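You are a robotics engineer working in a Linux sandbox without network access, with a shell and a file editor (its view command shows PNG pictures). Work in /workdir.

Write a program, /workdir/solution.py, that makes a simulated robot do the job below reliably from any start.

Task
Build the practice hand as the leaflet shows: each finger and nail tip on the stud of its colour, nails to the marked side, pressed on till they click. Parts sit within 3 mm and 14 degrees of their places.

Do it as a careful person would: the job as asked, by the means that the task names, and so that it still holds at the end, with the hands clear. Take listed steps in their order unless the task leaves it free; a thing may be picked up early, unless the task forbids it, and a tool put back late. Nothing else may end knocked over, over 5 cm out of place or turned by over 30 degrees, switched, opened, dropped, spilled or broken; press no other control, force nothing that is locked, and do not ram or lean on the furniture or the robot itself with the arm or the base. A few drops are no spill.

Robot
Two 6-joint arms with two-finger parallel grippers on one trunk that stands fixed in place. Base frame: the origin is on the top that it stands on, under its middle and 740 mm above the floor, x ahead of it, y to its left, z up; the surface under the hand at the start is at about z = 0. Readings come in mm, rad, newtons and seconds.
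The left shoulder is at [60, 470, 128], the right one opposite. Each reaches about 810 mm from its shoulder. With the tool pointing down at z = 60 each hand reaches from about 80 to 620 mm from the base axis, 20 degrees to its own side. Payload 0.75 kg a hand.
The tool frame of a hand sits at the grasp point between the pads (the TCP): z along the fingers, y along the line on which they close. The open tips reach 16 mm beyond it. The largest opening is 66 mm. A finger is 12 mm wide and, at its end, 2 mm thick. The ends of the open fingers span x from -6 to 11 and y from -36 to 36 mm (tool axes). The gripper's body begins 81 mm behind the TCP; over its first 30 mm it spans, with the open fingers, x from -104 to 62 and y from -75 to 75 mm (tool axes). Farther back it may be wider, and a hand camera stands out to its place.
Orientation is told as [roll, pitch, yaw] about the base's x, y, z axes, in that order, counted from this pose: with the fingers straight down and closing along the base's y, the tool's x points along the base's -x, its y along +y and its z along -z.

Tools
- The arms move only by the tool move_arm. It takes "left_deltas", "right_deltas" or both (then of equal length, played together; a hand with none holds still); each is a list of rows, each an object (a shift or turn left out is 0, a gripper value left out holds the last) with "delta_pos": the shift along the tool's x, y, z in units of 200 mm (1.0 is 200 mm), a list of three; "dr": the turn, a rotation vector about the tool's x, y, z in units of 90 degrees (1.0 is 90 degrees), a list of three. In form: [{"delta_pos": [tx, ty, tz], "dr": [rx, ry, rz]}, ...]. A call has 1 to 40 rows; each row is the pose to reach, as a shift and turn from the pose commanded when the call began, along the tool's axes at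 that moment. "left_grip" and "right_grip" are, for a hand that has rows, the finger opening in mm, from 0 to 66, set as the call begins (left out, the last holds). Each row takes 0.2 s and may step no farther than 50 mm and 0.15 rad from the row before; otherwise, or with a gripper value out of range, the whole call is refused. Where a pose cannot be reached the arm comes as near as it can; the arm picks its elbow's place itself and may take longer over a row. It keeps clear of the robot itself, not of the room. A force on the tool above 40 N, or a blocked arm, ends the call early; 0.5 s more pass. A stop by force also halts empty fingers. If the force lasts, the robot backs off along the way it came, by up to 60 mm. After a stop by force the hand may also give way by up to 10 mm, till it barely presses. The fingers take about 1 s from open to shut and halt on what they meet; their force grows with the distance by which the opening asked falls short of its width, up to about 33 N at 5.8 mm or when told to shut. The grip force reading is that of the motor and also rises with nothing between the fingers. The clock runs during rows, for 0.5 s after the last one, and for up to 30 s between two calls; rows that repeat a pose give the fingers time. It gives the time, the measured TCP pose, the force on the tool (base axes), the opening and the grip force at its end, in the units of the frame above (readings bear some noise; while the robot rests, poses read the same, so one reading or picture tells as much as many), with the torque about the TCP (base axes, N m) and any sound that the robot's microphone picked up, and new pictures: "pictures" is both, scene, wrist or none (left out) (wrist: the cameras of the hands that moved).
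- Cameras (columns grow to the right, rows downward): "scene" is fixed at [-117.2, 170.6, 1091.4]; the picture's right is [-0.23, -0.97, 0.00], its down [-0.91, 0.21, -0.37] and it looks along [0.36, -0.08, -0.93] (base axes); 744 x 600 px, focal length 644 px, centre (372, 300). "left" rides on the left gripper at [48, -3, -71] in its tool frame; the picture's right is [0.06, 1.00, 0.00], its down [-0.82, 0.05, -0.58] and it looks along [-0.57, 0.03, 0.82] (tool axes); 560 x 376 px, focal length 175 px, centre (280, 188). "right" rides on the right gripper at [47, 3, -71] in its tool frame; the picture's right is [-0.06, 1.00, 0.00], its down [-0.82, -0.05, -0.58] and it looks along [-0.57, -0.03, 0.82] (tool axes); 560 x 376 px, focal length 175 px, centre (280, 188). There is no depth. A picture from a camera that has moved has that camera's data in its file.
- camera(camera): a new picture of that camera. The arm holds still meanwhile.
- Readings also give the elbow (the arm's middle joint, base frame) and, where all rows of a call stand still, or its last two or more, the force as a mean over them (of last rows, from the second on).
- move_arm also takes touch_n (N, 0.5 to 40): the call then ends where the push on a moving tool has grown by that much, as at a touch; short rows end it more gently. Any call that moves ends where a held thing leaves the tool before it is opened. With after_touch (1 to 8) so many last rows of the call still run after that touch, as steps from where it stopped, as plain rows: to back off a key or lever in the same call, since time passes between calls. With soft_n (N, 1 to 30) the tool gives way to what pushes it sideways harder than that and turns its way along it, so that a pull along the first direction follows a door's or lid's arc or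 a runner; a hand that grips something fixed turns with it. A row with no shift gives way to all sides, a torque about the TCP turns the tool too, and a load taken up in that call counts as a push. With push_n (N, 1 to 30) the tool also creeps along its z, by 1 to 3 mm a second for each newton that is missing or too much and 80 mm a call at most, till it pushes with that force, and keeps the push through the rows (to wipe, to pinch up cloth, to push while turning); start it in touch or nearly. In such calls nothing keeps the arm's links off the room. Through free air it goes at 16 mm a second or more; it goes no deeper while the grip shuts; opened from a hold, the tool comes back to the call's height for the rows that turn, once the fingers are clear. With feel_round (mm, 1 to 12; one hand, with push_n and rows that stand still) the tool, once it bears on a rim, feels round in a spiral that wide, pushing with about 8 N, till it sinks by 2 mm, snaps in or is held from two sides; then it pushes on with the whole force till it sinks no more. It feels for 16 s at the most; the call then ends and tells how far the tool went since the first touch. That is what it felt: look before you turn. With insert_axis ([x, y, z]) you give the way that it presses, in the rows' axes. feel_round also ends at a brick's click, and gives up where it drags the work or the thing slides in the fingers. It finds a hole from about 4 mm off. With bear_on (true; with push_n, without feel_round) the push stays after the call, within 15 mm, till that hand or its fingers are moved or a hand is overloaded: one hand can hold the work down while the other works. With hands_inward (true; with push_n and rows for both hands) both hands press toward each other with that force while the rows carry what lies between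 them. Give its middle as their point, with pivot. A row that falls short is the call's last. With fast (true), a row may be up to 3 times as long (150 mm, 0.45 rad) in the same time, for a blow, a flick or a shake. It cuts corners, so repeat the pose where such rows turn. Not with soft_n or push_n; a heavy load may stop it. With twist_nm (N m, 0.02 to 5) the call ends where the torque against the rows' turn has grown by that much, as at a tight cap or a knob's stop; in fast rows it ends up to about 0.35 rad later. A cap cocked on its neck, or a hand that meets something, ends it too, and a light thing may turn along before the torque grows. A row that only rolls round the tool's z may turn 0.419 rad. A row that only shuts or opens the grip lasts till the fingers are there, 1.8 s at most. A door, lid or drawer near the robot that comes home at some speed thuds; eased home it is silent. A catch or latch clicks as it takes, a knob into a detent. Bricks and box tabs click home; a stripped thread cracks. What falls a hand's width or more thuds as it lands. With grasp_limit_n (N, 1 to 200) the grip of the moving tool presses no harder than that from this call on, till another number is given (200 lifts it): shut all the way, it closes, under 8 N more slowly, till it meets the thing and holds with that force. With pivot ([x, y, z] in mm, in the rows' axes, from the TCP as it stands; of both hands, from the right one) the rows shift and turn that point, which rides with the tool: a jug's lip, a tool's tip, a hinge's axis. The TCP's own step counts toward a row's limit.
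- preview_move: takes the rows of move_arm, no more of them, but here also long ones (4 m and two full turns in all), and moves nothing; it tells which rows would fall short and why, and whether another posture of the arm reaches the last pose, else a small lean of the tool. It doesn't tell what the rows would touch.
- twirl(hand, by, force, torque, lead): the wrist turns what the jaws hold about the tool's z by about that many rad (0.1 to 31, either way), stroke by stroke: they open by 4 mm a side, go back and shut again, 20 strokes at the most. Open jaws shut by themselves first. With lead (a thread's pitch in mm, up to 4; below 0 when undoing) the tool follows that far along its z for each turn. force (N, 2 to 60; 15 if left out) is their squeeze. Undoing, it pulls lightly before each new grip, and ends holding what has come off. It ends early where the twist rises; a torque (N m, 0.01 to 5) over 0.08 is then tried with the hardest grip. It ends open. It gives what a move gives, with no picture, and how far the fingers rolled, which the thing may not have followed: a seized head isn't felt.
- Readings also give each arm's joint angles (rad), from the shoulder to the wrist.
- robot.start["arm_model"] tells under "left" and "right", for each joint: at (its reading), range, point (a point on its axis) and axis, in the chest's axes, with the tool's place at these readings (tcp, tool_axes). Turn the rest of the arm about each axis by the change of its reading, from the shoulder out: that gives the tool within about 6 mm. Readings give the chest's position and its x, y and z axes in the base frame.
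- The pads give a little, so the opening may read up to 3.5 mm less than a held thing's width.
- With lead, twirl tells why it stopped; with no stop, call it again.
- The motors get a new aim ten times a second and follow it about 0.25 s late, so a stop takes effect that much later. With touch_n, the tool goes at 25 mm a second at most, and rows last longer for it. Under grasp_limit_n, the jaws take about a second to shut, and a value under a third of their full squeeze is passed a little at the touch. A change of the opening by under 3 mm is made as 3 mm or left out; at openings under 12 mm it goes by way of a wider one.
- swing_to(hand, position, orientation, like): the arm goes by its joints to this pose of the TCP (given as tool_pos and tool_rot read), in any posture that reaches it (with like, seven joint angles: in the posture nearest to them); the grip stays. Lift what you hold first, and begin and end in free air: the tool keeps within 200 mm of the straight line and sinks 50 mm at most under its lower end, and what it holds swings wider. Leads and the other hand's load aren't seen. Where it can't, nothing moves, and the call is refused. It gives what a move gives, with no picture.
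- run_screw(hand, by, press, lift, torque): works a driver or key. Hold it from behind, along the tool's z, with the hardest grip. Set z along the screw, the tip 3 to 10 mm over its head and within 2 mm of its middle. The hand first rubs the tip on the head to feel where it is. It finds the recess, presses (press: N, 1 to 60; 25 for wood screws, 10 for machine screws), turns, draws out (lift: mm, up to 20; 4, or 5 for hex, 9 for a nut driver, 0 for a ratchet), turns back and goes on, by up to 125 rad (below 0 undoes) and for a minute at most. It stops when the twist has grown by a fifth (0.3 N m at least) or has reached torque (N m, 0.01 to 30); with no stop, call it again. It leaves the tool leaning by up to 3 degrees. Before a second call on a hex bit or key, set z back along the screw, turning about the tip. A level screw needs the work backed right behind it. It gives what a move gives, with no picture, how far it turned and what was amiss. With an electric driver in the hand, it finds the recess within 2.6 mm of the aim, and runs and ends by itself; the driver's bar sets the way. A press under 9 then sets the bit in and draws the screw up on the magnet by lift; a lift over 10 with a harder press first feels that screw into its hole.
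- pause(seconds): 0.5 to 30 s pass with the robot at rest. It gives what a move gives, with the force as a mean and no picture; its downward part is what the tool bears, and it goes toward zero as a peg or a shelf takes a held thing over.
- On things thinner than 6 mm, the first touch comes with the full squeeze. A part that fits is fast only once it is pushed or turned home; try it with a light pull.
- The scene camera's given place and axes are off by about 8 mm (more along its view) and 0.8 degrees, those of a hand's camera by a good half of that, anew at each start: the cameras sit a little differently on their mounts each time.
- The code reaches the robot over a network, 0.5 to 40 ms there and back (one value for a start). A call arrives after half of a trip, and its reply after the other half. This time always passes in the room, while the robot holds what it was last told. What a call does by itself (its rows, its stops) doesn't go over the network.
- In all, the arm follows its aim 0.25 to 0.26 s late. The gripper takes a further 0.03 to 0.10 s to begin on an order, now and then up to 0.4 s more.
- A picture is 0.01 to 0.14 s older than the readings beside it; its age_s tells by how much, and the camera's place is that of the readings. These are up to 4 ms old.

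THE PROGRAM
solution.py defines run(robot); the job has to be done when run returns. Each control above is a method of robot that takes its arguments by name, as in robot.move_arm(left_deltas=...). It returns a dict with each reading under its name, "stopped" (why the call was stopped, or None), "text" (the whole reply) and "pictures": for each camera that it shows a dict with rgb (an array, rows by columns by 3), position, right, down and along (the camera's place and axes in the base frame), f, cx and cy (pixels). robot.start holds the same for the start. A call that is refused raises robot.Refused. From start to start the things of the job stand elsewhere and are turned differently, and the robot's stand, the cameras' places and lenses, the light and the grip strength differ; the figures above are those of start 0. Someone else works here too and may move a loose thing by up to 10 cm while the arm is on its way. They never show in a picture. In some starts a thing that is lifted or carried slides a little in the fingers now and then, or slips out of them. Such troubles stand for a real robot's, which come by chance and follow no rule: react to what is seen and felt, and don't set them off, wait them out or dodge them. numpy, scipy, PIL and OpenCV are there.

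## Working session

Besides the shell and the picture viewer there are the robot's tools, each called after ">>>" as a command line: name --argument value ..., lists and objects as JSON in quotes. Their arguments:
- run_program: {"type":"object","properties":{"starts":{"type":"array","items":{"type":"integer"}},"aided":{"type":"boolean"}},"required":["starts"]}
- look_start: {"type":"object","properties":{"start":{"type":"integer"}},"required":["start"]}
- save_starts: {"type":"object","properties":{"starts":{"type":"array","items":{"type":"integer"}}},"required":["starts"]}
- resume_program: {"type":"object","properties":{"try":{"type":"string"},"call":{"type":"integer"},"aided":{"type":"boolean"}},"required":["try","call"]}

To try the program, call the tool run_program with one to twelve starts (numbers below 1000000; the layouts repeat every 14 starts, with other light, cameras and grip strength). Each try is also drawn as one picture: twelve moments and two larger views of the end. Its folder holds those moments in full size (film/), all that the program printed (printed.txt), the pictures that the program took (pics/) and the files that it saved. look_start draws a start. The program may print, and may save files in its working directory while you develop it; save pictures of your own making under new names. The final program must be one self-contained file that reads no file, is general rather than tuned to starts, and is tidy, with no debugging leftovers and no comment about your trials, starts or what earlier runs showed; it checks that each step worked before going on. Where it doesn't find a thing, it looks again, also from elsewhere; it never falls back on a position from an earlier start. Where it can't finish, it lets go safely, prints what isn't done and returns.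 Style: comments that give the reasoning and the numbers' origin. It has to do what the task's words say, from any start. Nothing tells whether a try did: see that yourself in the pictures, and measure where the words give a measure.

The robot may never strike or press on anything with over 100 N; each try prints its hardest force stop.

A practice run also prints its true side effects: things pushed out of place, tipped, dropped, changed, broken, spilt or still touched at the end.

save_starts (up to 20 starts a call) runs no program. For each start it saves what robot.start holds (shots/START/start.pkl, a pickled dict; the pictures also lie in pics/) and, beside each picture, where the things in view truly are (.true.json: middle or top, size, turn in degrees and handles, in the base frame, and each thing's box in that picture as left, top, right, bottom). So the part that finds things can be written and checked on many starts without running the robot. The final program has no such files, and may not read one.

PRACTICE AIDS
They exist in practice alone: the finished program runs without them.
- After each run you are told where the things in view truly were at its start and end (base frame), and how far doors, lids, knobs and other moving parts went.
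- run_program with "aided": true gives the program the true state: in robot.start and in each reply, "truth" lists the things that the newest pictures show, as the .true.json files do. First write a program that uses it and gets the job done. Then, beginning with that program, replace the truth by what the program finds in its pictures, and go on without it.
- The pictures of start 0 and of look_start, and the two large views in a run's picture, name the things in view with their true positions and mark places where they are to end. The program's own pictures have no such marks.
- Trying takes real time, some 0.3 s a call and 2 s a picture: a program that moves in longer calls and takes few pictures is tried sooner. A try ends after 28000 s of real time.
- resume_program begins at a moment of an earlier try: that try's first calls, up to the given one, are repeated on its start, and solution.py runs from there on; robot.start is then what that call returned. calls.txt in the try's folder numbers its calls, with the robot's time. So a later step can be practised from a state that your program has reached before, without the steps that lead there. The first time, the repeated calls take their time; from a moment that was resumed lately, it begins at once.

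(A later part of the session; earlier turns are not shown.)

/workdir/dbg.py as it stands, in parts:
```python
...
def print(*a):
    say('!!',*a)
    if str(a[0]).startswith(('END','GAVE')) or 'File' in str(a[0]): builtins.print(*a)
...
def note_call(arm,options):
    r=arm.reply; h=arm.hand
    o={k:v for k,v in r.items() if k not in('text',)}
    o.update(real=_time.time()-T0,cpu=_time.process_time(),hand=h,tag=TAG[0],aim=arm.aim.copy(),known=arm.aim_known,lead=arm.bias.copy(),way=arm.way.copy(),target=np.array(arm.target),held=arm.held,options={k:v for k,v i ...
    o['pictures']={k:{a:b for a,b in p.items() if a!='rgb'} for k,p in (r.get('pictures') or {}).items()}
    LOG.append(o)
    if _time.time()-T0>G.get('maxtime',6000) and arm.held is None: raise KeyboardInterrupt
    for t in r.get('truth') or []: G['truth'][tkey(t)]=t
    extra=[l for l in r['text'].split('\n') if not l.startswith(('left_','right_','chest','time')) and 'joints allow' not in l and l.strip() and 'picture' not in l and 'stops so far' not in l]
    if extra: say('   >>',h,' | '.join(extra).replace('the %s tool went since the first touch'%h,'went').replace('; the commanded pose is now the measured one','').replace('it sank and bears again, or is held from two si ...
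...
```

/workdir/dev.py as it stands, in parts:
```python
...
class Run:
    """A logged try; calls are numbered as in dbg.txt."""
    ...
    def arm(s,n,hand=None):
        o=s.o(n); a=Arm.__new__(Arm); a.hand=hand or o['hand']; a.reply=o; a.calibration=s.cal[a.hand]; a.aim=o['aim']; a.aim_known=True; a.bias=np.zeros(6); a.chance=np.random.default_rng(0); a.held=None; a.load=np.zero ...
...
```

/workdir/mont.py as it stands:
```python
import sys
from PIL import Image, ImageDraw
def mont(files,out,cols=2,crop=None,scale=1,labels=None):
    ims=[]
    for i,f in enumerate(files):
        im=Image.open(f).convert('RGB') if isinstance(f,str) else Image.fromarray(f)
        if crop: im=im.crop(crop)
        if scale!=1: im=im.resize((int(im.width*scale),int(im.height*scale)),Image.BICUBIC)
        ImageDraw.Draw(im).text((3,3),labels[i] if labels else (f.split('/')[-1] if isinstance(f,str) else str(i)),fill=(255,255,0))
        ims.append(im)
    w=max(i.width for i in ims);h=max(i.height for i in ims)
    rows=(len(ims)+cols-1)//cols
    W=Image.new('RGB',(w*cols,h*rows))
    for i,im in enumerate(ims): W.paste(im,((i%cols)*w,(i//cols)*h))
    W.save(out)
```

>>> run_program --starts '[31,25,34,16,22,19]' --aided true

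```text
start 31: the program ran to its end; ended at 1811 s after 1109 calls; force stops 1, the hardest at 40 N; side effects: none; picture: runs/022_start31/film.png
truly, at the start (base frame, mm): practice hand stand middle [257.0, 44.0, 57.0], turned -116.0 degrees; practice thumb middle [295.0, 300.0, 10.0], turned -169.0 degrees; nail tip middle [273.0, -346.0, 10.0], turned 136.0 degrees; yellow banded finger middle [208.0, 205.0, 42.0], turned -53.0 degrees; green banded finger middle [245.0, 286.0, 47.0], turned -108.0 degrees; nail tip middle [154.0, -127.0, 7.0], turned -77.0 degrees; blue banded finger middle [28.0, 197.0, 8.0], turned -173.0 degrees; nail tip middle [228.0, -177.0, 34.0], turned -156.0 degrees; purple banded finger middle [125.0, 203.0, 37.0], turned -111.0 degrees; nail tip middle [203.0, -127.0, 6.0], turned -98.0 degrees; towel middle [420.0, 779.0, 20.0], its own corners [[343.0, 677.0, 22.0], [397.0, 792.0, 2.0], [340.0, 905.0, 8.0], [535.0, 748.0, 3.0]], 36% lying open; practice hand parts board middle [155.0, -229.0, 10.0], turned -81.0 degrees; practice hand parts board middle [167.0, 244.0, 10.0], turned -88.0 degrees; practice hand leaflet middle [486.0, 78.0, 133.0], turned -81.0 degrees
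truly, at the end (base frame, mm): practice hand stand middle [259.0, 40.0, 57.0], turned -120.0 degrees; practice thumb middle [288.0, 90.0, 90.0], turned -107.0 degrees; nail tip middle [288.0, 90.0, 122.0], turned -114.0 degrees; yellow banded finger middle [273.0, 64.0, 131.0], turned -121.0 degrees; nail tip middle [272.0, 64.0, 167.0], turned -116.0 degrees; green banded finger middle [261.0, 44.0, 136.0], turned -120.0 degrees; nail tip middle [261.0, 44.0, 177.0], turned -118.0 degrees; blue banded finger middle [250.0, 24.0, 133.0], turned -119.0 degrees; nail tip middle [249.0, 24.0, 171.0], turned -121.0 degrees; purple banded finger middle [238.0, 4.0, 126.0], turned -120.0 degrees; nail tip middle [238.0, 4.0, 156.0], turned -120.0 degrees; practice hand parts board middle [152.0, 243.0, 10.0], turned -84.0 degrees; practice hand parts board middle [161.0, -244.0, 10.0], turned -83.0 degrees; practice hand leaflet middle [486.0, 78.0, 133.0], turned -81.0 degrees
END calls 1109 real 2086 cpu 152 mounted 10 failures 8

start 25: the program ran to its end; ended at 1826 s after 957 calls; force stops 0; side effects: none; picture: runs/022_start25/film.png
truly, at the start (base frame, mm): practice hand stand middle [164.0, 28.0, 57.0], turned 75.0 degrees; nail tip middle [205.0, -257.0, 36.0], turned -120.0 degrees; yellow banded finger middle [246.0, 156.0, 8.0], turned 96.0 degrees; nail tip middle [235.0, -337.0, 7.0], turned 59.0 degrees; green banded finger middle [317.0, 222.0, 9.0], turned 22.0 degrees; nail tip middle [165.0, -177.0, 35.0], turned -30.0 degrees; blue banded finger middle [301.0, 179.0, 8.0], turned 8.0 degrees; nail tip middle [208.0, -115.0, 7.0], turned 89.0 degrees; purple banded finger middle [125.0, 353.0, 16.0], turned -161.0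 degrees; nail tip middle [23.0, -262.0, 6.0], turned 159.0 degrees; practice hand parts board middle [165.0, -217.0, 10.0], turned -90.0 degrees; towel middle [420.0, 779.0, 20.0], its own corners [[343.0, 677.0, 22.0], [397.0, 792.0, 2.0], [340.0, 905.0, 8.0], [535.0, 748.0, 3.0]], 36% lying open; practice hand parts board middle [165.0, 253.0, 10.0], turned -90.0 degrees; tray middle [170.0, 767.0, 11.0], turned -90.0 degrees
truly, at the end (base frame, mm): practice hand stand middle [164.0, 28.0, 57.0], turned 75.0 degrees; practice thumb middle [149.0, -28.0, 90.0], turned 74.0 degrees; nail tip middle [149.0, -28.0, 121.0], turned 75.0 degrees; yellow banded finger middle [157.0, 2.0, 131.0], turned 72.0 degrees; nail tip middle [157.0, 1.0, 167.0], turned 76.0 degrees; green banded finger middle [163.0, 24.0, 136.0], turned 71.0 degrees; nail tip middle [163.0, 24.0, 177.0], turned 74.0 degrees; blue banded finger middle [169.0, 46.0, 133.0], turned 76.0 degrees; nail tip middle [169.0, 45.0, 171.0], turned 75.0 degrees; purple banded finger middle [115.0, 360.0, 7.0], turned 156.0 degrees; nail tip middle [23.0, -262.0, 6.0], turned 159.0 degrees; practice hand parts board middle [152.0, 239.0, 10.0], turned -88.0 degrees; practice hand parts board middle [165.0, -217.0, 10.0], turned -90.0 degrees; practice hand leaflet middle [454.0, 24.0, 133.0], turned -84.0 degrees
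GAVE UP
END calls 957 real 1939 cpu 219 mounted 8 failures 13

start 34: the program ran to its end; ended at 1537 s after 862 calls; force stops 0; side effects: none; picture: runs/022_start34/film.png
truly, at the start (base frame, mm): practice hand stand middle [152.0, 24.0, 57.0], turned -90.0 degrees; practice thumb middle [126.0, 206.0, 35.0], turned -87.0 degrees; nail tip middle [203.0, -257.0, 36.0], turned -120.0 degrees; yellow banded finger middle [211.0, 210.0, 42.0], turned -52.0 degrees; nail tip middle [44.0, -310.0, 7.0], turned -88.0 degrees; green banded finger middle [249.0, 349.0, 9.0], turned 86.0 degrees; nail tip middle [304.0, -144.0, 9.0], turned 2.0 degrees; blue banded finger middle [189.0, 359.0, 8.0], turned 90.0 degrees; nail tip middle [60.0, -100.0, 8.0], turned -73.0 degrees; purple banded finger middle [301.0, 256.0, 7.0], turned 6.0 degrees; nail tip middle [245.0, -179.0, 33.0], turned 31.0 degrees; practice hand parts board middle [164.0, -217.0, 10.0], turned -90.0 degrees; practice hand parts board middle [169.0, 248.0, 10.0], turned -87.0 degrees; towel middle [420.0, 779.0, 20.0], its own corners [[342.0, 677.0, 22.0], [396.0, 792.0, 2.0], [340.0, 905.0, 8.0], [535.0, 748.0, 3.0]], 36% lying open
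truly, at the end (base frame, mm): practice hand stand middle [148.0, -17.0, 57.0], turned -93.0 degrees; practice thumb middle [151.0, 41.0, 90.0], turned -92.0 degrees; nail tip middle [151.0, 41.0, 121.0], turned -95.0 degrees; yellow banded finger middle [149.0, 11.0, 131.0], turned -94.0 degrees; nail tip middle [149.0, 11.0, 167.0], turned -96.0 degrees; green banded finger middle [148.0, -12.0, 136.0], turned -93.0 degrees; nail tip middle [148.0, -12.0, 178.0], turned -94.0 degrees; blue banded finger middle [147.0, -35.0, 133.0], turned -94.0 degrees; nail tip middle [146.0, -36.0, 171.0], turned -93.0 degrees; purple banded finger middle [145.0, -58.0, 126.0], turned -93.0 degrees; nail tip middle [145.0, -58.0, 156.0], turned -102.0 degrees; practice hand parts board middle [163.0, -217.0, 10.0], turned -91.0 degrees; practice hand parts board middle [155.0, 239.0, 10.0], turned -87.0 degrees
END calls 862 real 1632 cpu 135 mounted 10 failures 4

start 16: the program ran to its end; ended at 1404 s after 764 calls; force stops 0; side effects: none; picture: runs/022_start16/film.png
truly, at the start (base frame, mm): practice hand stand middle [147.0, -27.0, 57.0], turned -82.0 degrees; practice thumb middle [63.0, 184.0, 35.0], turned -96.0 degrees; nail tip middle [5.0, -204.0, 8.0], turned 11.0 degrees; yellow banded finger middle [51.0, 112.0, 8.0], turned -87.0 degrees; nail tip middle [54.0, -220.0, 34.0], turned -93.0 degrees; green banded finger middle [195.0, 251.0, 47.0], turned -116.0 degrees; nail tip middle [119.0, -170.0, 8.0], turned 101.0 degrees; blue banded finger middle [-14.0, 283.0, 8.0], turned -18.0 degrees; nail tip middle [227.0, -170.0, 7.0], turned 95.0 degrees; purple banded finger middle [262.0, 301.0, 7.0], turned 33.0 degrees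; nail tip middle [-20.0, -296.0, 6.0], turned 157.0 degrees; towel middle [370.0, 729.0, 20.0], its own corners [[292.0, 627.0, 22.0], [346.0, 742.0, 2.0], [290.0, 855.0, 8.0], [485.0, 698.0, 3.0]], 36% lying open; practice hand parts board middle [132.0, -264.0, 10.0], turned -93.0 degrees; practice hand leaflet middle [419.0, -72.0, 133.0], turned -93.0 degrees
truly, at the end (base frame, mm): practice hand stand middle [145.0, -27.0, 57.0], turned -82.0 degrees; practice thumb middle [138.0, 30.0, 90.0], turned -83.0 degrees; nail tip middle [137.0, 30.0, 121.0], turned -83.0 degrees; yellow banded finger middle [142.0, 0.0, 131.0], turned -84.0 degrees; nail tip middle [141.0, 0.0, 167.0], turned -87.0 degrees; green banded finger middle [145.0, -23.0, 136.0], turned -84.0 degrees; nail tip middle [144.0, -23.0, 177.0], turned -85.0 degrees; blue banded finger middle [148.0, -46.0, 133.0], turned -83.0 degrees; nail tip middle [147.0, -46.0, 171.0], turned -85.0 degrees; purple banded finger middle [151.0, -68.0, 126.0], turned -85.0 degrees; nail tip middle [151.0, -69.0, 156.0], turned -80.0 degrees; practice hand parts board middle [143.0, -281.0, 10.0], turned -94.0 degrees; practice hand parts board middle [125.0, 215.0, 10.0], turned -98.0 degrees; practice hand leaflet middle [419.0, -72.0, 133.0], turned -93.0 degrees
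END calls 764 real 1491 cpu 138 mounted 10 failures 1

start 22: the program ran to its end; ended at 1680 s after 935 calls; force stops 0; side effects: none; picture: runs/022_start22/film.png
truly, at the start (base frame, mm): practice hand stand middle [148.0, 6.0, 57.0], turned -100.0 degrees; practice thumb middle [20.0, 213.0, 35.0], turned -90.0 degrees; nail tip middle [105.0, -257.0, 36.0], turned -120.0 degrees; yellow banded finger middle [105.0, 213.0, 42.0], turned -55.0 degrees; nail tip middle [199.0, -183.0, 7.0], turned 12.0 degrees; green banded finger middle [126.0, 349.0, 9.0], turned -99.0 degrees; nail tip middle [111.0, -311.0, 9.0], turned 93.0 degrees; blue banded finger middle [55.0, 352.0, 8.0], turned 94.0 degrees; nail tip middle [137.0, -78.0, 7.0], turned 94.0 degrees; purple banded finger middle [210.0, 196.0, 7.0], turned -14.0 degrees; nail tip middle [118.0, -113.0, 6.0], turned 78.0 degrees; towel middle [320.0, 779.0, 20.0], its own corners [[242.0, 677.0, 22.0], [296.0, 792.0, 2.0], [240.0, 905.0, 8.0], [435.0, 748.0, 3.0]], 36% lying open; practice hand parts board middle [65.0, -217.0, 10.0], turned -90.0 degrees; practice hand leaflet middle [381.0, 72.0, 133.0], turned -102.0 degrees; practice hand parts board middle [65.0, 253.0, 10.0], turned -90.0 degrees
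truly, at the end (base frame, mm): practice hand stand middle [148.0, 6.0, 57.0], turned -100.0 degrees; practice thumb middle [157.0, 63.0, 90.0], turned -104.0 degrees; nail tip middle [157.0, 63.0, 121.0], turned -100.0 degrees; yellow banded finger middle [152.0, 33.0, 131.0], turned -101.0 degrees; nail tip middle [152.0, 33.0, 167.0], turned -101.0 degrees; green banded finger middle [126.0, 349.0, 9.0], turned -99.0 degrees; nail tip middle [110.0, -324.0, 9.0], turned 87.0 degrees; blue banded finger middle [145.0, -12.0, 133.0], turned -99.0 degrees; nail tip middle [144.0, -12.0, 171.0], turned -96.0 degrees; purple banded finger middle [141.0, -35.0, 126.0], turned -98.0 degrees; nail tip middle [141.0, -35.0, 156.0], turned -99.0 degrees; practice hand parts board middle [71.0, 219.0, 10.0], turned -92.0 degrees; practice hand leaflet middle [381.0, 72.0, 133.0], turned -102.0 degrees; practice hand parts board middle [60.0, -226.0, 10.0], turned -94.0 degrees
GAVE UP
END calls 935 real 1779 cpu 180 mounted 8 failures 13

start 19: the program ran to its end; ended at 2083 s after 1153 calls; force stops 0; side effects: none; picture: runs/022_start19/film.png
truly, at the start (base frame, mm): practice hand stand middle [188.0, -30.0, 57.0], turned 102.0 degrees; practice thumb middle [30.0, 123.0, 10.0], turned -180.0 degrees; nail tip middle [31.0, -207.0, 8.0], turned 27.0 degrees; yellow banded finger middle [214.0, 99.0, 8.0], turned -96.0 degrees; nail tip middle [35.0, -274.0, 8.0], turned 172.0 degrees; green banded finger middle [155.0, 300.0, 9.0], turned 87.0 degrees; blue banded finger middle [106.0, 92.0, 8.0], turned -105.0 degrees; nail tip middle [245.0, -227.0, 34.0], turned -165.0 degrees; purple banded finger middle [37.0, 292.0, 8.0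], turned -180.0 degrees; nail tip middle [287.0, -175.0, 6.0], turned -161.0 degrees; practice hand parts board middle [165.0, -267.0, 10.0], turned -90.0 degrees; towel middle [420.0, 729.0, 20.0], its own corners [[343.0, 627.0, 22.0], [397.0, 742.0, 2.0], [340.0, 855.0, 8.0], [535.0, 698.0, 3.0]], 36% lying open; tray middle [170.0, 717.0, 11.0], turned -90.0 degrees; practice hand parts board middle [165.0, 203.0, 10.0], turned -90.0 degrees
truly, at the end (base frame, mm): practice hand stand middle [254.0, -13.0, 57.0], turned 100.0 degrees; practice thumb middle [264.0, -70.0, 90.0], turned 100.0 degrees; nail tip middle [265.0, -70.0, 121.0], turned 102.0 degrees; yellow banded finger middle [259.0, -40.0, 131.0], turned 99.0 degrees; nail tip middle [259.0, -40.0, 167.0], turned 106.0 degrees; green banded finger middle [255.0, -17.0, 136.0], turned 102.0 degrees; nail tip middle [255.0, -17.0, 177.0], turned 104.0 degrees; blue banded finger middle [251.0, 5.0, 133.0], turned 102.0 degrees; nail tip middle [251.0, 5.0, 171.0], turned 99.0 degrees; purple banded finger middle [247.0, 28.0, 126.0], turned 100.0 degrees; nail tip middle [247.0, 28.0, 156.0], turned 97.0 degrees; practice hand parts board middle [161.0, -254.0, 10.0], turned -89.0 degrees; practice hand parts board middle [168.0, 196.0, 10.0], turned -92.0 degrees
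END calls 1153 real 2126 cpu 199 mounted 10 failures 9
```

```bash
cd /workdir; for s in 31 25 34 16 22 19; do echo == $s; grep -E "!!|HIGH|>>|detour" runs/022_start$s/dbg.txt | grep -v "heard: snap" | sed 's/  */ /g' | cut -c1-135; done
```

```text
== 31
#0 HIGH True
#390 !! The red nail tip: it sits askew on its stud.
#436 !! The red nail tip: it sits askew on its stud.
#437 >> right stopped in row 6 : the force on the tool passed its limit at 40 N (the readings are from after the stop)
#437 !! While setting the red nail tip down: the right arm stopped in row 6 (right hand): the force on the tool passed its limit at 40 
#438 !! While setting the red nail tip down: there is no place to set it down.
#474 !! The red nail tip: it sits askew on its stud.
#513 !! The red nail tip: it sits askew on its stud.
#548 !! The red nail tip: it sits askew on its stud.
#585 !! The red nail tip: it sits askew on its stud.
#701 !! The yellow nail tip: it did not click home.
#1052 !! The red nail tip: it does not go onto its stud.
#1109 !! All ten parts have clicked home.
#1109 !! END calls 1109 real 2086 cpu 152 mounted 10 failures 8
== 25
#0 HIGH False
#380 !! The purple finger: there is no way to take hold of it.
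#386 !! The purple finger: there is no way to take hold of it.
#392 !! The purple finger: there is no way to take hold of it.
#398 !! The purple finger: there is no way to take hold of it.
#404 !! The purple finger: there is no way to take hold of it.
#410 !! The purple finger: there is no way to take hold of it.
#459 >> right the right upper arm leant on something, up to 42 N | hardest press of base, trunk or arm so far: 41 N | stopped in row 3 
#459 !! The yellow nail tip: the right arm stopped in row 3 (right hand): the arm was blocked (upper arm on something outside); the com
#460 >> right hardest press of base, trunk or arm so far: 41 N
#461 >> right hardest press of base, trunk or arm so far: 41 N
#462 >> right hardest press of base, trunk or arm so far: 41 N
#463 >> right hardest press of base, trunk or arm so far: 41 N
#464 >> right hardest press of base, trunk or arm so far: 41 N
#465 >> right hardest press of base, trunk or arm so far: 41 N
#466 >> right hardest press of base, trunk or arm so far: 41 N
#467 >> right hardest press of base, trunk or arm so far: 41 N
#468 >> right hardest press of base, trunk or arm so far: 41 N
#469 >> right hardest press of base, trunk or arm so far: 41 N
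#470 >> right hardest press of base, trunk or arm so far: 41 N
#471 >> right hardest press of base, trunk or arm so far: 41 N
#472 >> right hardest press of base, trunk or arm so far: 41 N
#473 >> right hardest press of base, trunk or arm so far: 41 N
#474 >> right hardest press of base, trunk or arm so far: 41 N
#475 >> right hardest press of base, trunk or arm so far: 41 N
#476 >> right hardest press of base, trunk or arm so far: 41 N
#477 >> right hardest press of base, trunk or arm so far: 41 N
#478 >> right hardest press of base, trunk or arm so far: 41 N
#479 >> right hardest press of base, trunk or arm so far: 41 N
#480 >> right hardest press of base, trunk or arm so far: 41 N
#481 >> right hardest press of base, trunk or arm so far: 41 N
#482 >> right hardest press of base, trunk or arm so far: 41 N
#483 >> right hardest press of base, trunk or arm so far: 41 N
#484 >> right hardest press of base, trunk or arm so far: 41 N
#485 >> right hardest press of base, trunk or arm so far: 41 N
#486 >> right hardest press of base, trunk or arm so far: 41 N
#487 >> right hardest press of base, trunk or arm so far: 41 N
#488 >> right hardest press of base, trunk or arm so far: 41 N
#489 >> right hardest press of base, trunk or arm so far: 41 N
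#490 >> right hardest press of base, trunk or arm so far: 41 N
#491 >> right hardest press of base, trunk or arm so far: 41 N
#492 >> right hardest press of base, trunk or arm so far: 41 N
#493 >> right hardest press of base, trunk or arm so far: 41 N
#494 >> right hardest press of base, trunk or arm so far: 41 N
#496 >> right hardest press of base, trunk or arm so far: 41 N
#497 >> right hardest press of base, trunk or arm so far: 41 N
#498 >> right hardest press of base, trunk or arm so far: 41 N
#499 >> right hardest press of base, trunk or arm so far: 41 N
#500 >> right hardest press of base, trunk or arm so far: 41 N
#501 >> right hardest press of base, trunk or arm so far: 41 N
#502 >> right hardest press of base, trunk or arm so far: 41 N
#503 >> right hardest press of base, trunk or arm so far: 41 N
#504 >> right hardest press of base, trunk or arm so far: 41 N
#505 >> right hardest press of base, trunk or arm so far: 41 N
#506 >> right hardest press of base, trunk or arm so far: 41 N
#507 >> right hardest press of base, trunk or arm so far: 41 N
#508 >> right hardest press of base, trunk or arm so far: 41 N
#509 >> right hardest press of base, trunk or arm so far: 41 N
#510 >> right hardest press of base, trunk or arm so far: 41 N
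#511 >> right hardest press of base, trunk or arm so far: 41 N
#512 >> right hardest press of base, trunk or arm so far: 41 N
#513 >> right hardest press of base, trunk or arm so far: 41 N
#514 >> right hardest press of base, trunk or arm so far: 41 N
#515 >> right hardest press of base, trunk or arm so far: 41 N
#516 >> right hardest press of base, trunk or arm so far: 41 N
#517 >> right hardest press of base, trunk or arm so far: 41 N
#517 !! The green nail tip: the stand is not where it was.
#518 >> right hardest press of base, trunk or arm so far: 41 N
#519 >> right hardest press of base, trunk or arm so far: 41 N
#520 >> right hardest press of base, trunk or arm so far: 41 N
#521 >> right hardest press of base, trunk or arm so far: 41 N
#522 >> right hardest press of base, trunk or arm so far: 41 N
#523 >> right hardest press of base, trunk or arm so far: 41 N
#524 >> right hardest press of base, trunk or arm so far: 41 N
#525 >> right hardest press of base, trunk or arm so far: 41 N
#526 >> right hardest press of base, trunk or arm so far: 41 N
#527 >> left hardest press of base, trunk or arm so far: 41 N
#528 >> left hardest press of base, trunk or arm so far: 41 N
#529 >> left hardest press of base, trunk or arm so far: 41 N
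#530 >> left hardest press of base, trunk or arm so far: 41 N
#531 >> left hardest press of base, trunk or arm so far: 41 N
#532 >> left hardest press of base, trunk or arm so far: 41 N
#533 >> left hardest press of base, trunk or arm so far: 41 N
#534 >> left hardest press of base, trunk or arm so far: 41 N
#535 >> left hardest press of base, trunk or arm so far: 41 N
#536 >> left hardest press of base, trunk or arm so far: 41 N
#537 >> left hardest press of base, trunk or arm so far: 41 N
#538 >> left hardest press of base, trunk or arm so far: 41 N
#539 >> left hardest press of base, trunk or arm so far: 41 N
#540 >> left hardest press of base, trunk or arm so far: 41 N
#541 >> left hardest press of base, trunk or arm so far: 41 N
#542 >> left hardest press of base, trunk or arm so far: 41 N
#543 >> left hardest press of base, trunk or arm so far: 41 N
#544 >> left hardest press of base, trunk or arm so far: 41 N
#545 >> right hardest press of base, trunk or arm so far: 41 N
#546 >> right hardest press of base, trunk or arm so far: 41 N
#547 >> right hardest press of base, trunk or arm so far: 41 N
#548 >> right hardest press of base, trunk or arm so far: 41 N
#549 >> right hardest press of base, trunk or arm so far: 41 N
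#550 >> right hardest press of base, trunk or arm so far: 41 N
#551 >> right hardest press of base, trunk or arm so far: 41 N
#552 >> right hardest press of base, trunk or arm so far: 41 N
#553 >> right hardest press of base, trunk or arm so far: 41 N
#554 >> right hardest press of base, trunk or arm so far: 41 N
#555 >> right hardest press of base, trunk or arm so far: 41 N
#556 >> right hardest press of base, trunk or arm so far: 41 N
#557 >> right hardest press of base, trunk or arm so far: 41 N
#558 >> right hardest press of base, trunk or arm so far: 41 N
#559 >> right hardest press of base, trunk or arm so far: 41 N
#560 >> right hardest press of base, trunk or arm so far: 41 N
#561 >> right hardest press of base, trunk or arm so far: 41 N
#562 >> right hardest press of base, trunk or arm so far: 41 N
#563 >> right hardest press of base, trunk or arm so far: 41 N
#564 >> right hardest press of base, trunk or arm so far: 41 N
#565 >> right hardest press of base, trunk or arm so far: 41 N
#566 >> right hardest press of base, trunk or arm so far: 41 N
#567 >> right hardest press of base, trunk or arm so far: 41 N
#568 >> right hardest press of base, trunk or arm so far: 41 N
#569 >> right hardest press of base, trunk or arm so far: 41 N
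#570 >> left hardest press of base, trunk or arm so far: 41 N
#571 >> left hardest press of base, trunk or arm so far: 41 N
#572 >> left hardest press of base, trunk or arm so far: 41 N
#573 >> left hardest press of base, trunk or arm so far: 41 N
#574 >> left hardest press of base, trunk or arm so far: 41 N
#575 >> left hardest press of base, trunk or arm so far: 41 N
#576 >> left hardest press of base, trunk or arm so far: 41 N
#577 >> left hardest press of base, trunk or arm so far: 41 N
#578 >> left hardest press of base, trunk or arm so far: 41 N
#579 >> left hardest press of base, trunk or arm so far: 41 N
#580 >> right hardest press of base, trunk or arm so far: 41 N
#581 >> right hardest press of base, trunk or arm so far: 41 N
#582 >> right hardest press of base, trunk or arm so far: 41 N
#583 >> right hardest press of base, trunk or arm so far: 41 N
#584 >> right hardest press of base, trunk or arm so far: 41 N
#585 >> right hardest press of base, trunk or arm so far: 41 N
#586 >> right hardest press of base, trunk or arm so far: 41 N
#587 >> right hardest press of base, trunk or arm so far: 41 N
#588 >> right hardest press of base, trunk or arm so far: 41 N
#589 >> right hardest press of base, trunk or arm so far: 41 N
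#590 >> right hardest press of base, trunk or arm so far: 41 N
#591 >> right hardest press of base, trunk or arm so far: 41 N
#592 >> right hardest press of base, trunk or arm so far: 41 N
#593 >> right hardest press of base, trunk or arm so far: 41 N
#594 >> right hardest press of base, trunk or arm so far: 41 N
#595 >> right hardest press of base, trunk or arm so far: 41 N
#596 >> right hardest press of base, trunk or arm so far: 41 N
#596 !! The green nail tip: the stand is not where it was.
#597 >> right hardest press of base, trunk or arm so far: 41 N
#598 >> right hardest press of base, trunk or arm so far: 41 N
#599 >> right hardest press of base, trunk or arm so far: 41 N
#600 >> right hardest press of base, trunk or arm so far: 41 N
#601 >> right hardest press of base, trunk or arm so far: 41 N
#602 >> right hardest press of base, trunk or arm so far: 41 N
#603 >> right hardest press of base, trunk or arm so far: 41 N
#604 >> right hardest press of base, trunk or arm so far: 41 N
#605 >> right hardest press of base, trunk or arm so far: 41 N
#606 >> right hardest press of base, trunk or arm so far: 41 N
#607 >> left hardest press of base, trunk or arm so far: 41 N
#608 >> left hardest press of base, trunk or arm so far: 41 N
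#609 >> left hardest press of base, trunk or arm so far: 41 N
#610 >> left hardest press of base, trunk or arm so far: 41 N
#611 >> left hardest press of base, trunk or arm so far: 41 N
#612 >> left hardest press of base, trunk or arm so far: 41 N
#613 >> left hardest press of base, trunk or arm so far: 41 N
#614 >> left hardest press of base, trunk or arm so far: 41 N
#615 >> left hardest press of base, trunk or arm so far: 41 N
#616 >> left hardest press of base, trunk or arm so far: 41 N
#617 >> left hardest press of base, trunk or arm so far: 41 N
#618 >> left hardest press of base, trunk or arm so far: 41 N
#619 >> left hardest press of base, trunk or arm so far: 41 N
#620 >> left hardest press of base, trunk or arm so far: 41 N
#621 >> left hardest press of base, trunk or arm so far: 41 N
#622 >> left hardest press of base, trunk or arm so far: 41 N
#623 >> left hardest press of base, trunk or arm so far: 41 N
#624 >> left hardest press of base, trunk or arm so far: 41 N
#625 >> right hardest press of base, trunk or arm so far: 41 N
#626 >> right hardest press of base, trunk or arm so far: 41 N
#627 >> right hardest press of base, trunk or arm so far: 41 N
#628 >> right hardest press of base, trunk or arm so far: 41 N
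#629 >> right hardest press of base, trunk or arm so far: 41 N
#630 >> right hardest press of base, trunk or arm so far: 41 N
#631 >> right hardest press of base, trunk or arm so far: 41 N
#632 >> right hardest press of base, trunk or arm so far: 41 N
#633 >> right hardest press of base, trunk or arm so far: 41 N
#634 >> right hardest press of base, trunk or arm so far: 41 N
#635 >> right hardest press of base, trunk or arm so far: 41 N
#636 >> right hardest press of base, trunk or arm so far: 41 N
#637 >> right hardest press of base, trunk or arm so far: 41 N
#638 >> right hardest press of base, trunk or arm so far: 41 N
#639 >> right hardest press of base, trunk or arm so far: 41 N
#640 >> right hardest press of base, trunk or arm so far: 41 N
#641 >> right hardest press of base, trunk or arm so far: 41 N
#642 >> right hardest press of base, trunk or arm so far: 41 N
#643 >> right hardest press of base, trunk or arm so far: 41 N
#644 >> right hardest press of base, trunk or arm so far: 41 N
#645 >> right hardest press of base, trunk or arm so far: 41 N
#646 >> right hardest press of base, trunk or arm so far: 41 N
#647 >> right hardest press of base, trunk or arm so far: 41 N
#648 >> right hardest press of base, trunk or arm so far: 41 N
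#649 >> right hardest press of base, trunk or arm so far: 41 N
#650 >> left hardest press of base, trunk or arm so far: 41 N
#651 >> left hardest press of base, trunk or arm so far: 41 N
#652 >> left hardest press of base, trunk or arm so far: 41 N
#653 >> left hardest press of base, trunk or arm so far: 41 N
#654 >> left hardest press of base, trunk or arm so far: 41 N
#655 >> left hardest press of base, trunk or arm so far: 41 N
#656 >> left hardest press of base, trunk or arm so far: 41 N
#657 >> left hardest press of base, trunk or arm so far: 41 N
#658 >> left hardest press of base, trunk or arm so far: 41 N
#659 >> left hardest press of base, trunk or arm so far: 41 N
#660 >> right hardest press of base, trunk or arm so far: 41 N
#661 >> right hardest press of base, trunk or arm so far: 41 N
#662 >> right hardest press of base, trunk or arm so far: 41 N
#663 >> right hardest press of base, trunk or arm so far: 41 N
#664 >> right hardest press of base, trunk or arm so far: 41 N
#665 >> right hardest press of base, trunk or arm so far: 41 N
#666 >> right hardest press of base, trunk or arm so far: 41 N
#667 >> right hardest press of base, trunk or arm so far: 41 N
#668 >> right hardest press of base, trunk or arm so far: 41 N
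#669 >> right hardest press of base, trunk or arm so far: 41 N
#670 >> right hardest press of base, trunk or arm so far: 41 N
#671 >> right hardest press of base, trunk or arm so far: 41 N
#672 >> right hardest press of base, trunk or arm so far: 41 N
< truncated lines 241-346 >
...base, trunk or arm so far: 41 N
#777 >> left hardest press of base, trunk or arm so far: 41 N
#778 >> left hardest press of base, trunk or arm so far: 41 N
#779 >> left hardest press of base, trunk or arm so far: 41 N
#780 >> left hardest press of base, trunk or arm so far: 41 N
#781 >> left hardest press of base, trunk or arm so far: 41 N
#782 >> left hardest press of base, trunk or arm so far: 41 N
#783 >> left hardest press of base, trunk or arm so far: 41 N
#784 >> left hardest press of base, trunk or arm so far: 41 N
#785 >> left hardest press of base, trunk or arm so far: 41 N
#786 >> right hardest press of base, trunk or arm so far: 41 N
#787 >> right hardest press of base, trunk or arm so far: 41 N
#788 >> right hardest press of base, trunk or arm so far: 41 N
#789 >> right hardest press of base, trunk or arm so far: 41 N
#790 >> right hardest press of base, trunk or arm so far: 41 N
#791 >> right hardest press of base, trunk or arm so far: 41 N
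#792 >> right hardest press of base, trunk or arm so far: 41 N
#793 >> right hardest press of base, trunk or arm so far: 41 N
#794 >> right hardest press of base, trunk or arm so far: 41 N
#795 >> right hardest press of base, trunk or arm so far: 41 N
#796 >> right hardest press of base, trunk or arm so far: 41 N
#797 >> right hardest press of base, trunk or arm so far: 41 N
#798 >> right hardest press of base, trunk or arm so far: 41 N
#799 >> right hardest press of base, trunk or arm so far: 41 N
#800 >> right hardest press of base, trunk or arm so far: 41 N
#801 >> right hardest press of base, trunk or arm so far: 41 N
#802 >> right hardest press of base, trunk or arm so far: 41 N
#803 >> right hardest press of base, trunk or arm so far: 41 N
#804 >> right hardest press of base, trunk or arm so far: 41 N
#805 >> right hardest press of base, trunk or arm so far: 41 N
#806 >> right hardest press of base, trunk or arm so far: 41 N
#807 >> right hardest press of base, trunk or arm so far: 41 N
#808 >> right hardest press of base, trunk or arm so far: 41 N
#809 >> right hardest press of base, trunk or arm so far: 41 N
#810 >> right hardest press of base, trunk or arm so far: 41 N
#811 >> left hardest press of base, trunk or arm so far: 41 N
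#812 >> left hardest press of base, trunk or arm so far: 41 N
#813 >> left hardest press of base, trunk or arm so far: 41 N
#814 >> left hardest press of base, trunk or arm so far: 41 N
#815 >> left hardest press of base, trunk or arm so far: 41 N
#816 >> left hardest press of base, trunk or arm so far: 41 N
#817 >> left hardest press of base, trunk or arm so far: 41 N
#818 >> left hardest press of base, trunk or arm so far: 41 N
#819 >> left hardest press of base, trunk or arm so far: 41 N
#820 >> left hardest press of base, trunk or arm so far: 41 N
#821 >> right hardest press of base, trunk or arm so far: 41 N
#822 >> right hardest press of base, trunk or arm so far: 41 N
#823 >> right hardest press of base, trunk or arm so far: 41 N
#824 >> right hardest press of base, trunk or arm so far: 41 N
#825 >> right hardest press of base, trunk or arm so far: 41 N
#826 >> right hardest press of base, trunk or arm so far: 41 N
#827 >> right hardest press of base, trunk or arm so far: 41 N
#828 >> right hardest press of base, trunk or arm so far: 41 N
#829 >> right hardest press of base, trunk or arm so far: 41 N
#830 >> right hardest press of base, trunk or arm so far: 41 N
#831 >> right hardest press of base, trunk or arm so far: 41 N
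#832 >> right hardest press of base, trunk or arm so far: 41 N
#833 >> right hardest press of base, trunk or arm so far: 41 N
#834 >> right hardest press of base, trunk or arm so far: 41 N
#835 >> right hardest press of base, trunk or arm so far: 41 N
#836 >> right hardest press of base, trunk or arm so far: 41 N
#837 >> right hardest press of base, trunk or arm so far: 41 N
#838 >> right hardest press of base, trunk or arm so far: 41 N
#839 >> right hardest press of base, trunk or arm so far: 41 N
#840 >> right hardest press of base, trunk or arm so far: 41 N
#841 >> right hardest press of base, trunk or arm so far: 41 N
#842 >> right hardest press of base, trunk or arm so far: 41 N
#843 >> right hardest press of base, trunk or arm so far: 41 N
#844 >> right hardest press of base, trunk or arm so far: 41 N
#845 >> right hardest press of base, trunk or arm so far: 41 N
#846 >> right hardest press of base, trunk or arm so far: 41 N
#847 >> right hardest press of base, trunk or arm so far: 41 N
#848 >> right hardest press of base, trunk or arm so far: 41 N
#849 >> right hardest press of base, trunk or arm so far: 41 N
#851 >> right hardest press of base, trunk or arm so far: 41 N
#852 >> right hardest press of base, trunk or arm so far: 41 N
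#853 >> right hardest press of base, trunk or arm so far: 41 N
#854 >> right hardest press of base, trunk or arm so far: 41 N
#855 >> right hardest press of base, trunk or arm so far: 41 N
#856 >> right hardest press of base, trunk or arm so far: 41 N
#857 >> right hardest press of base, trunk or arm so far: 41 N
#858 >> right hardest press of base, trunk or arm so far: 41 N
#859 >> right hardest press of base, trunk or arm so far: 41 N
#860 >> right hardest press of base, trunk or arm so far: 41 N
#861 >> right hardest press of base, trunk or arm so far: 41 N
#862 >> right hardest press of base, trunk or arm so far: 41 N
#863 >> right hardest press of base, trunk or arm so far: 41 N
#864 >> right hardest press of base, trunk or arm so far: 41 N
#865 >> right hardest press of base, trunk or arm so far: 41 N
#866 >> right hardest press of base, trunk or arm so far: 41 N
#867 >> right hardest press of base, trunk or arm so far: 41 N
#868 >> right hardest press of base, trunk or arm so far: 41 N
#869 >> right hardest press of base, trunk or arm so far: 41 N
#870 >> right hardest press of base, trunk or arm so far: 41 N
#871 >> right hardest press of base, trunk or arm so far: 41 N
#872 >> right hardest press of base, trunk or arm so far: 41 N
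#873 >> right hardest press of base, trunk or arm so far: 41 N
#874 >> right hardest press of base, trunk or arm so far: 41 N
#875 >> right hardest press of base, trunk or arm so far: 41 N
#876 >> right hardest press of base, trunk or arm so far: 41 N
#877 >> right hardest press of base, trunk or arm so far: 41 N
#878 >> right hardest press of base, trunk or arm so far: 41 N
#879 >> right hardest press of base, trunk or arm so far: 41 N
#880 >> right hardest press of base, trunk or arm so far: 41 N
#881 >> right hardest press of base, trunk or arm so far: 41 N
#882 >> right hardest press of base, trunk or arm so far: 41 N
#883 >> right hardest press of base, trunk or arm so far: 41 N
#884 >> right hardest press of base, trunk or arm so far: 41 N
#885 >> right hardest press of base, trunk or arm so far: 41 N
#886 >> right hardest press of base, trunk or arm so far: 41 N
#887 >> right hardest press of base, trunk or arm so far: 41 N
#888 >> right hardest press of base, trunk or arm so far: 41 N
#889 >> right hardest press of base, trunk or arm so far: 41 N
#890 >> right hardest press of base, trunk or arm so far: 41 N
#891 >> right hardest press of base, trunk or arm so far: 41 N
#892 >> right hardest press of base, trunk or arm so far: 41 N
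#893 >> right hardest press of base, trunk or arm so far: 41 N
#894 >> right hardest press of base, trunk or arm so far: 41 N
#895 >> right hardest press of base, trunk or arm so far: 41 N
#896 >> right hardest press of base, trunk or arm so far: 41 N
#897 >> right hardest press of base, trunk or arm so far: 41 N
#898 >> right hardest press of base, trunk or arm so far: 41 N
#899 >> right hardest press of base, trunk or arm so far: 41 N
#900 >> right hardest press of base, trunk or arm so far: 41 N
#901 >> right hardest press of base, trunk or arm so far: 41 N
#902 >> right hardest press of base, trunk or arm so far: 41 N
#903 >> right hardest press of base, trunk or arm so far: 41 N
#904 >> right hardest press of base, trunk or arm so far: 41 N
#905 >> right hardest press of base, trunk or arm so far: 41 N
#906 >> right hardest press of base, trunk or arm so far: 41 N
#907 >> right hardest press of base, trunk or arm so far: 41 N
#908 >> right hardest press of base, trunk or arm so far: 41 N
#909 >> right hardest press of base, trunk or arm so far: 41 N
#910 >> right hardest press of base, trunk or arm so far: 41 N
#911 >> right hardest press of base, trunk or arm so far: 41 N
#912 >> right hardest press of base, trunk or arm so far: 41 N
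#913 >> right hardest press of base, trunk or arm so far: 41 N
#914 >> right hardest press of base, trunk or arm so far: 41 N
#915 >> right hardest press of base, trunk or arm so far: 41 N
#916 >> right hardest press of base, trunk or arm so far: 41 N
#917 >> right hardest press of base, trunk or arm so far: 41 N
#918 >> right hardest press of base, trunk or arm so far: 41 N
#919 >> right hardest press of base, trunk or arm so far: 41 N
#920 >> right hardest press of base, trunk or arm so far: 41 N
#921 >> right hardest press of base, trunk or arm so far: 41 N
#922 >> right hardest press of base, trunk or arm so far: 41 N
#923 >> right hardest press of base, trunk or arm so far: 41 N
#924 >> right hardest press of base, trunk or arm so far: 41 N
#925 >> right hardest press of base, trunk or arm so far: 41 N
#926 >> right hardest press of base, trunk or arm so far: 41 N
#927 >> right hardest press of base, trunk or arm so far: 41 N
#928 >> right hardest press of base, trunk or arm so far: 41 N
#929 >> right hardest press of base, trunk or arm so far: 41 N
#930 >> right hardest press of base, trunk or arm so far: 41 N
#931 >> right hardest press of base, trunk or arm so far: 41 N
#932 >> right hardest press of base, trunk or arm so far: 41 N
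#933 >> right hardest press of base, trunk or arm so far: 41 N
#934 >> right hardest press of base, trunk or arm so far: 41 N
#935 >> right hardest press of base, trunk or arm so far: 41 N
#936 >> right hardest press of base, trunk or arm so far: 41 N
#937 >> right hardest press of base, trunk or arm so far: 41 N
#938 >> right hardest press of base, trunk or arm so far: 41 N
#939 >> right hardest press of base, trunk or arm so far: 41 N
#941 >> right hardest press of base, trunk or arm so far: 41 N
#942 >> right hardest press of base, trunk or arm so far: 41 N
#943 >> right hardest press of base, trunk or arm so far: 41 N
#944 >> right hardest press of base, trunk or arm so far: 41 N
#945 >> right hardest press of base, trunk or arm so far: 41 N
#946 >> right hardest press of base, trunk or arm so far: 41 N
#947 >> right hardest press of base, trunk or arm so far: 41 N
#948 >> left hardest press of base, trunk or arm so far: 41 N
#949 >> left hardest press of base, trunk or arm so far: 41 N
#950 >> left hardest press of base, trunk or arm so far: 41 N
#951 >> left hardest press of base, trunk or arm so far: 41 N
#951 !! The purple finger: there is no way to take hold of it.
#952 >> left hardest press of base, trunk or arm so far: 41 N
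#953 >> left hardest press of base, trunk or arm so far: 41 N
#954 >> left hardest press of base, trunk or arm so far: 41 N
#955 >> left hardest press of base, trunk or arm so far: 41 N
#956 >> left hardest press of base, trunk or arm so far: 41 N
#957 >> left hardest press of base, trunk or arm so far: 41 N
#957 !! The purple finger: there is no way to take hold of it.
#957 !! GAVE UP
#957 !! END calls 957 real 1939 cpu 219 mounted 8 failures 13
== 34
#0 HIGH True
#71 !! The red finger: its creases are not to be seen.
#618 !! The blue nail tip: the jaws shut to 0 mm, not on it.
#702 !! The blue nail tip: it did not click home.
#727 !! The blue nail tip: the stand is not where it was.
#862 !! All ten parts have clicked home.
#862 !! END calls 862 real 1632 cpu 135 mounted 10 failures 4
== 16
#0 HIGH False
#410 >> right stopped in row 4 : the held thing left the tool
#410 !! The red nail tip: the right arm stopped in row 4 (right hand): the held thing left the tool; the commanded pose is now the meas
#411 !! While setting the red nail tip down: there is no place to set it down.
#764 !! All ten parts have clicked home.
#764 !! END calls 764 real 1491 cpu 138 mounted 10 failures 1
== 22
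#0 HIGH True
#180 >> left left hand out of reach, approached as far as the arm can: row 9 (row 9: the arm would meet the robot's body; short by 10.0
#180 !! The green finger: the left arm fell short.
#210 >> left left hand out of reach, approached as far as the arm can: row 9 (row 9: the arm would meet the robot's body; short by 13.0
#210 !! The green finger: the left arm fell short.
#218 >> left left hand out of reach, approached as far as the arm can: row 16 (row 16: the arm would meet the robot's body; short by 5.
#218 !! The green finger: the left arm fell short.
#226 >> left left hand out of reach, approached as far as the arm can: row 9 (row 9: the arm would meet the robot's body; short by 5.0 
#226 !! The green finger: the left arm fell short.
#234 >> left left hand out of reach, approached as far as the arm can: row 16 (row 16: the arm would meet the robot's body; short by 5.
#234 !! The green finger: the left arm fell short.
#242 >> left left hand out of reach, approached as far as the arm can: row 9 (row 9: the arm would meet the robot's body; short by 13.0
#242 !! The green finger: the left arm fell short.
#333 !! The purple finger: it is not where it was.
#339 !! The purple finger: it is not where it was.
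#548 !! The red nail tip: it sits askew on its stud.
#581 !! The red nail tip: it sits askew on its stud.
#857 !! The purple nail tip: it is not where it was.
#927 >> left left hand out of reach, approached as far as the arm can: row 8 (row 8: the arm would meet the robot's body; short by 6.0 
#927 !! The green finger: the left arm fell short.
#935 >> left left hand out of reach, approached as far as the arm can: row 20 (row 20: the arm would meet the robot's body; short by 7.
#935 !! The green finger: the left arm fell short.
#935 !! GAVE UP
#935 !! END calls 935 real 1779 cpu 180 mounted 8 failures 13
== 19
#0 HIGH True
#60 detour True
#124 >> left heard: thud | stopped in row 8 : the held thing left the tool
#124 !! The red finger: the left arm stopped in row 8 (left hand): the held thing left the tool; the commanded pose is now the measured
#788 !! The yellow nail tip: it is not where it was.
#844 !! The yellow nail tip: it did not click home.
#860 !! The yellow nail tip: it is not where it was.
#871 !! The yellow nail tip: it is not where it was.
#882 !! The yellow nail tip: it is not where it was.
#893 !! The yellow nail tip: it is not where it was.
#922 >> right right hand out of reach, approached as far as the arm can: row 9 (row 9: the arm would meet the robot's body; short by 2.
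#922 !! The green nail tip: the right arm fell short.
#1033 !! The purple nail tip: it is not where it was.
#1153 !! All ten parts have clicked home.
#1153 !! END calls 1153 real 2126 cpu 199 mounted 10 failures 9
```

```bash
cd /workdir && export OMP_NUM_THREADS=1 OPENBLAS_NUM_THREADS=1 && sed -i "s/and 'stops so far' not in l\]/and 'so far' not in l]/" dbg.py && sed -i '/hardest press of base, trunk or arm so far: 41 N$/d' runs/022_start25/dbg.txt
cat > sh.sh <<'E'
#!/bin/bash
# sh.sh RUN FROM TO [width]: lines of dbg.txt
awk -v a=$2 -v b=$3 '{n=substr($1,2)+0; if(n>=a&&n<=b) print}' runs/$1/dbg.txt | sed 's/  */ /g; s/\[ /[/g' | cut -c1-${4:-150} | head -${5:-60}
E
chmod +x sh.sh; ./sh.sh 022_start25 452 459 200; python3 - <<'E'
from dev import *
R=Run('022_start25')
for n in range(455,461):
    o=R.o(n); print(n,o['hand'],o['rows'],R.arm(n).joints,o['target'],np.array(o['right_elbow']),o['right_tool_pos'],o['options'])
E
sed -n 458,460p runs/022_start25/calls.txt | cut -c1-200
```

```text
#457 down [0. -0.1 1. ] [0.4, 0.2, 2.7]
#457 at grasp [0. -0.1 1. ] [0.4, 0.2, 2.7]
#458 width 14.9 10.5 17
#459 >> right the right upper arm leant on something, up to 42 N | hardest press of base, trunk or arm so far: 41 N | stopped in row 3 : the arm was blocked (upper arm on something outside)
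#459 !! The yellow nail tip: the right arm stopped in row 3 (right hand): the arm was blocked (upper arm on something outside); the commanded pose is now the measured one.
455 right 1 [ 1.27 -0.24  1.3  -1.46  0.81  2.42] [ 1.28 -0.24  1.3  -1.46  0.81  2.42] [  56.  -482.   433.9] [253.0, -331.6, 44.1] {}
456 right 1 [ 1.27 -0.24  1.31 -1.46  0.81  2.42] [ 1.27 -0.24  1.3  -1.46  0.8   2.42] [  56.  -482.   433.9] [252.1, -336.0, 42.4] {}
457 right 3 [ 1.27 -0.13  1.32 -1.59  0.79  2.6 ] [ 1.28 -0.12  1.32 -1.6   0.8   2.61] [  66. -451.  433.] [251.6, -331.3, 26.6] {}
458 right 1 [ 1.28 -0.13  1.32 -1.6   0.79  2.62] [ 1.28 -0.12  1.32 -1.6   0.8   2.61] [  65.9 -449.9  432.7] [251.2, -331.5, 26.1] {'grasp_limit_n': 200, 'right_grip': 0.0}
459 right 3 [ 1.27 -0.37  1.28 -1.3   0.84  2.2 ] [ 1.27 -0.38  1.28 -1.31  0.84  2.2 ] [  44.9 -519.   429.1] [250.8, -337.5, 62.8] {}
460 right 0 [ 1.27 -0.37  1.28 -1.3   0.84  2.2 ] [ 1.27 -0.38  1.28 -1.31  0.84  2.2 ] [  44.9 -519.   429.1] [250.8, -337.5, 62.8] {}
458 849.9 s move_arm
459 851.5 s move_arm
460 852.2 s swing_to
```

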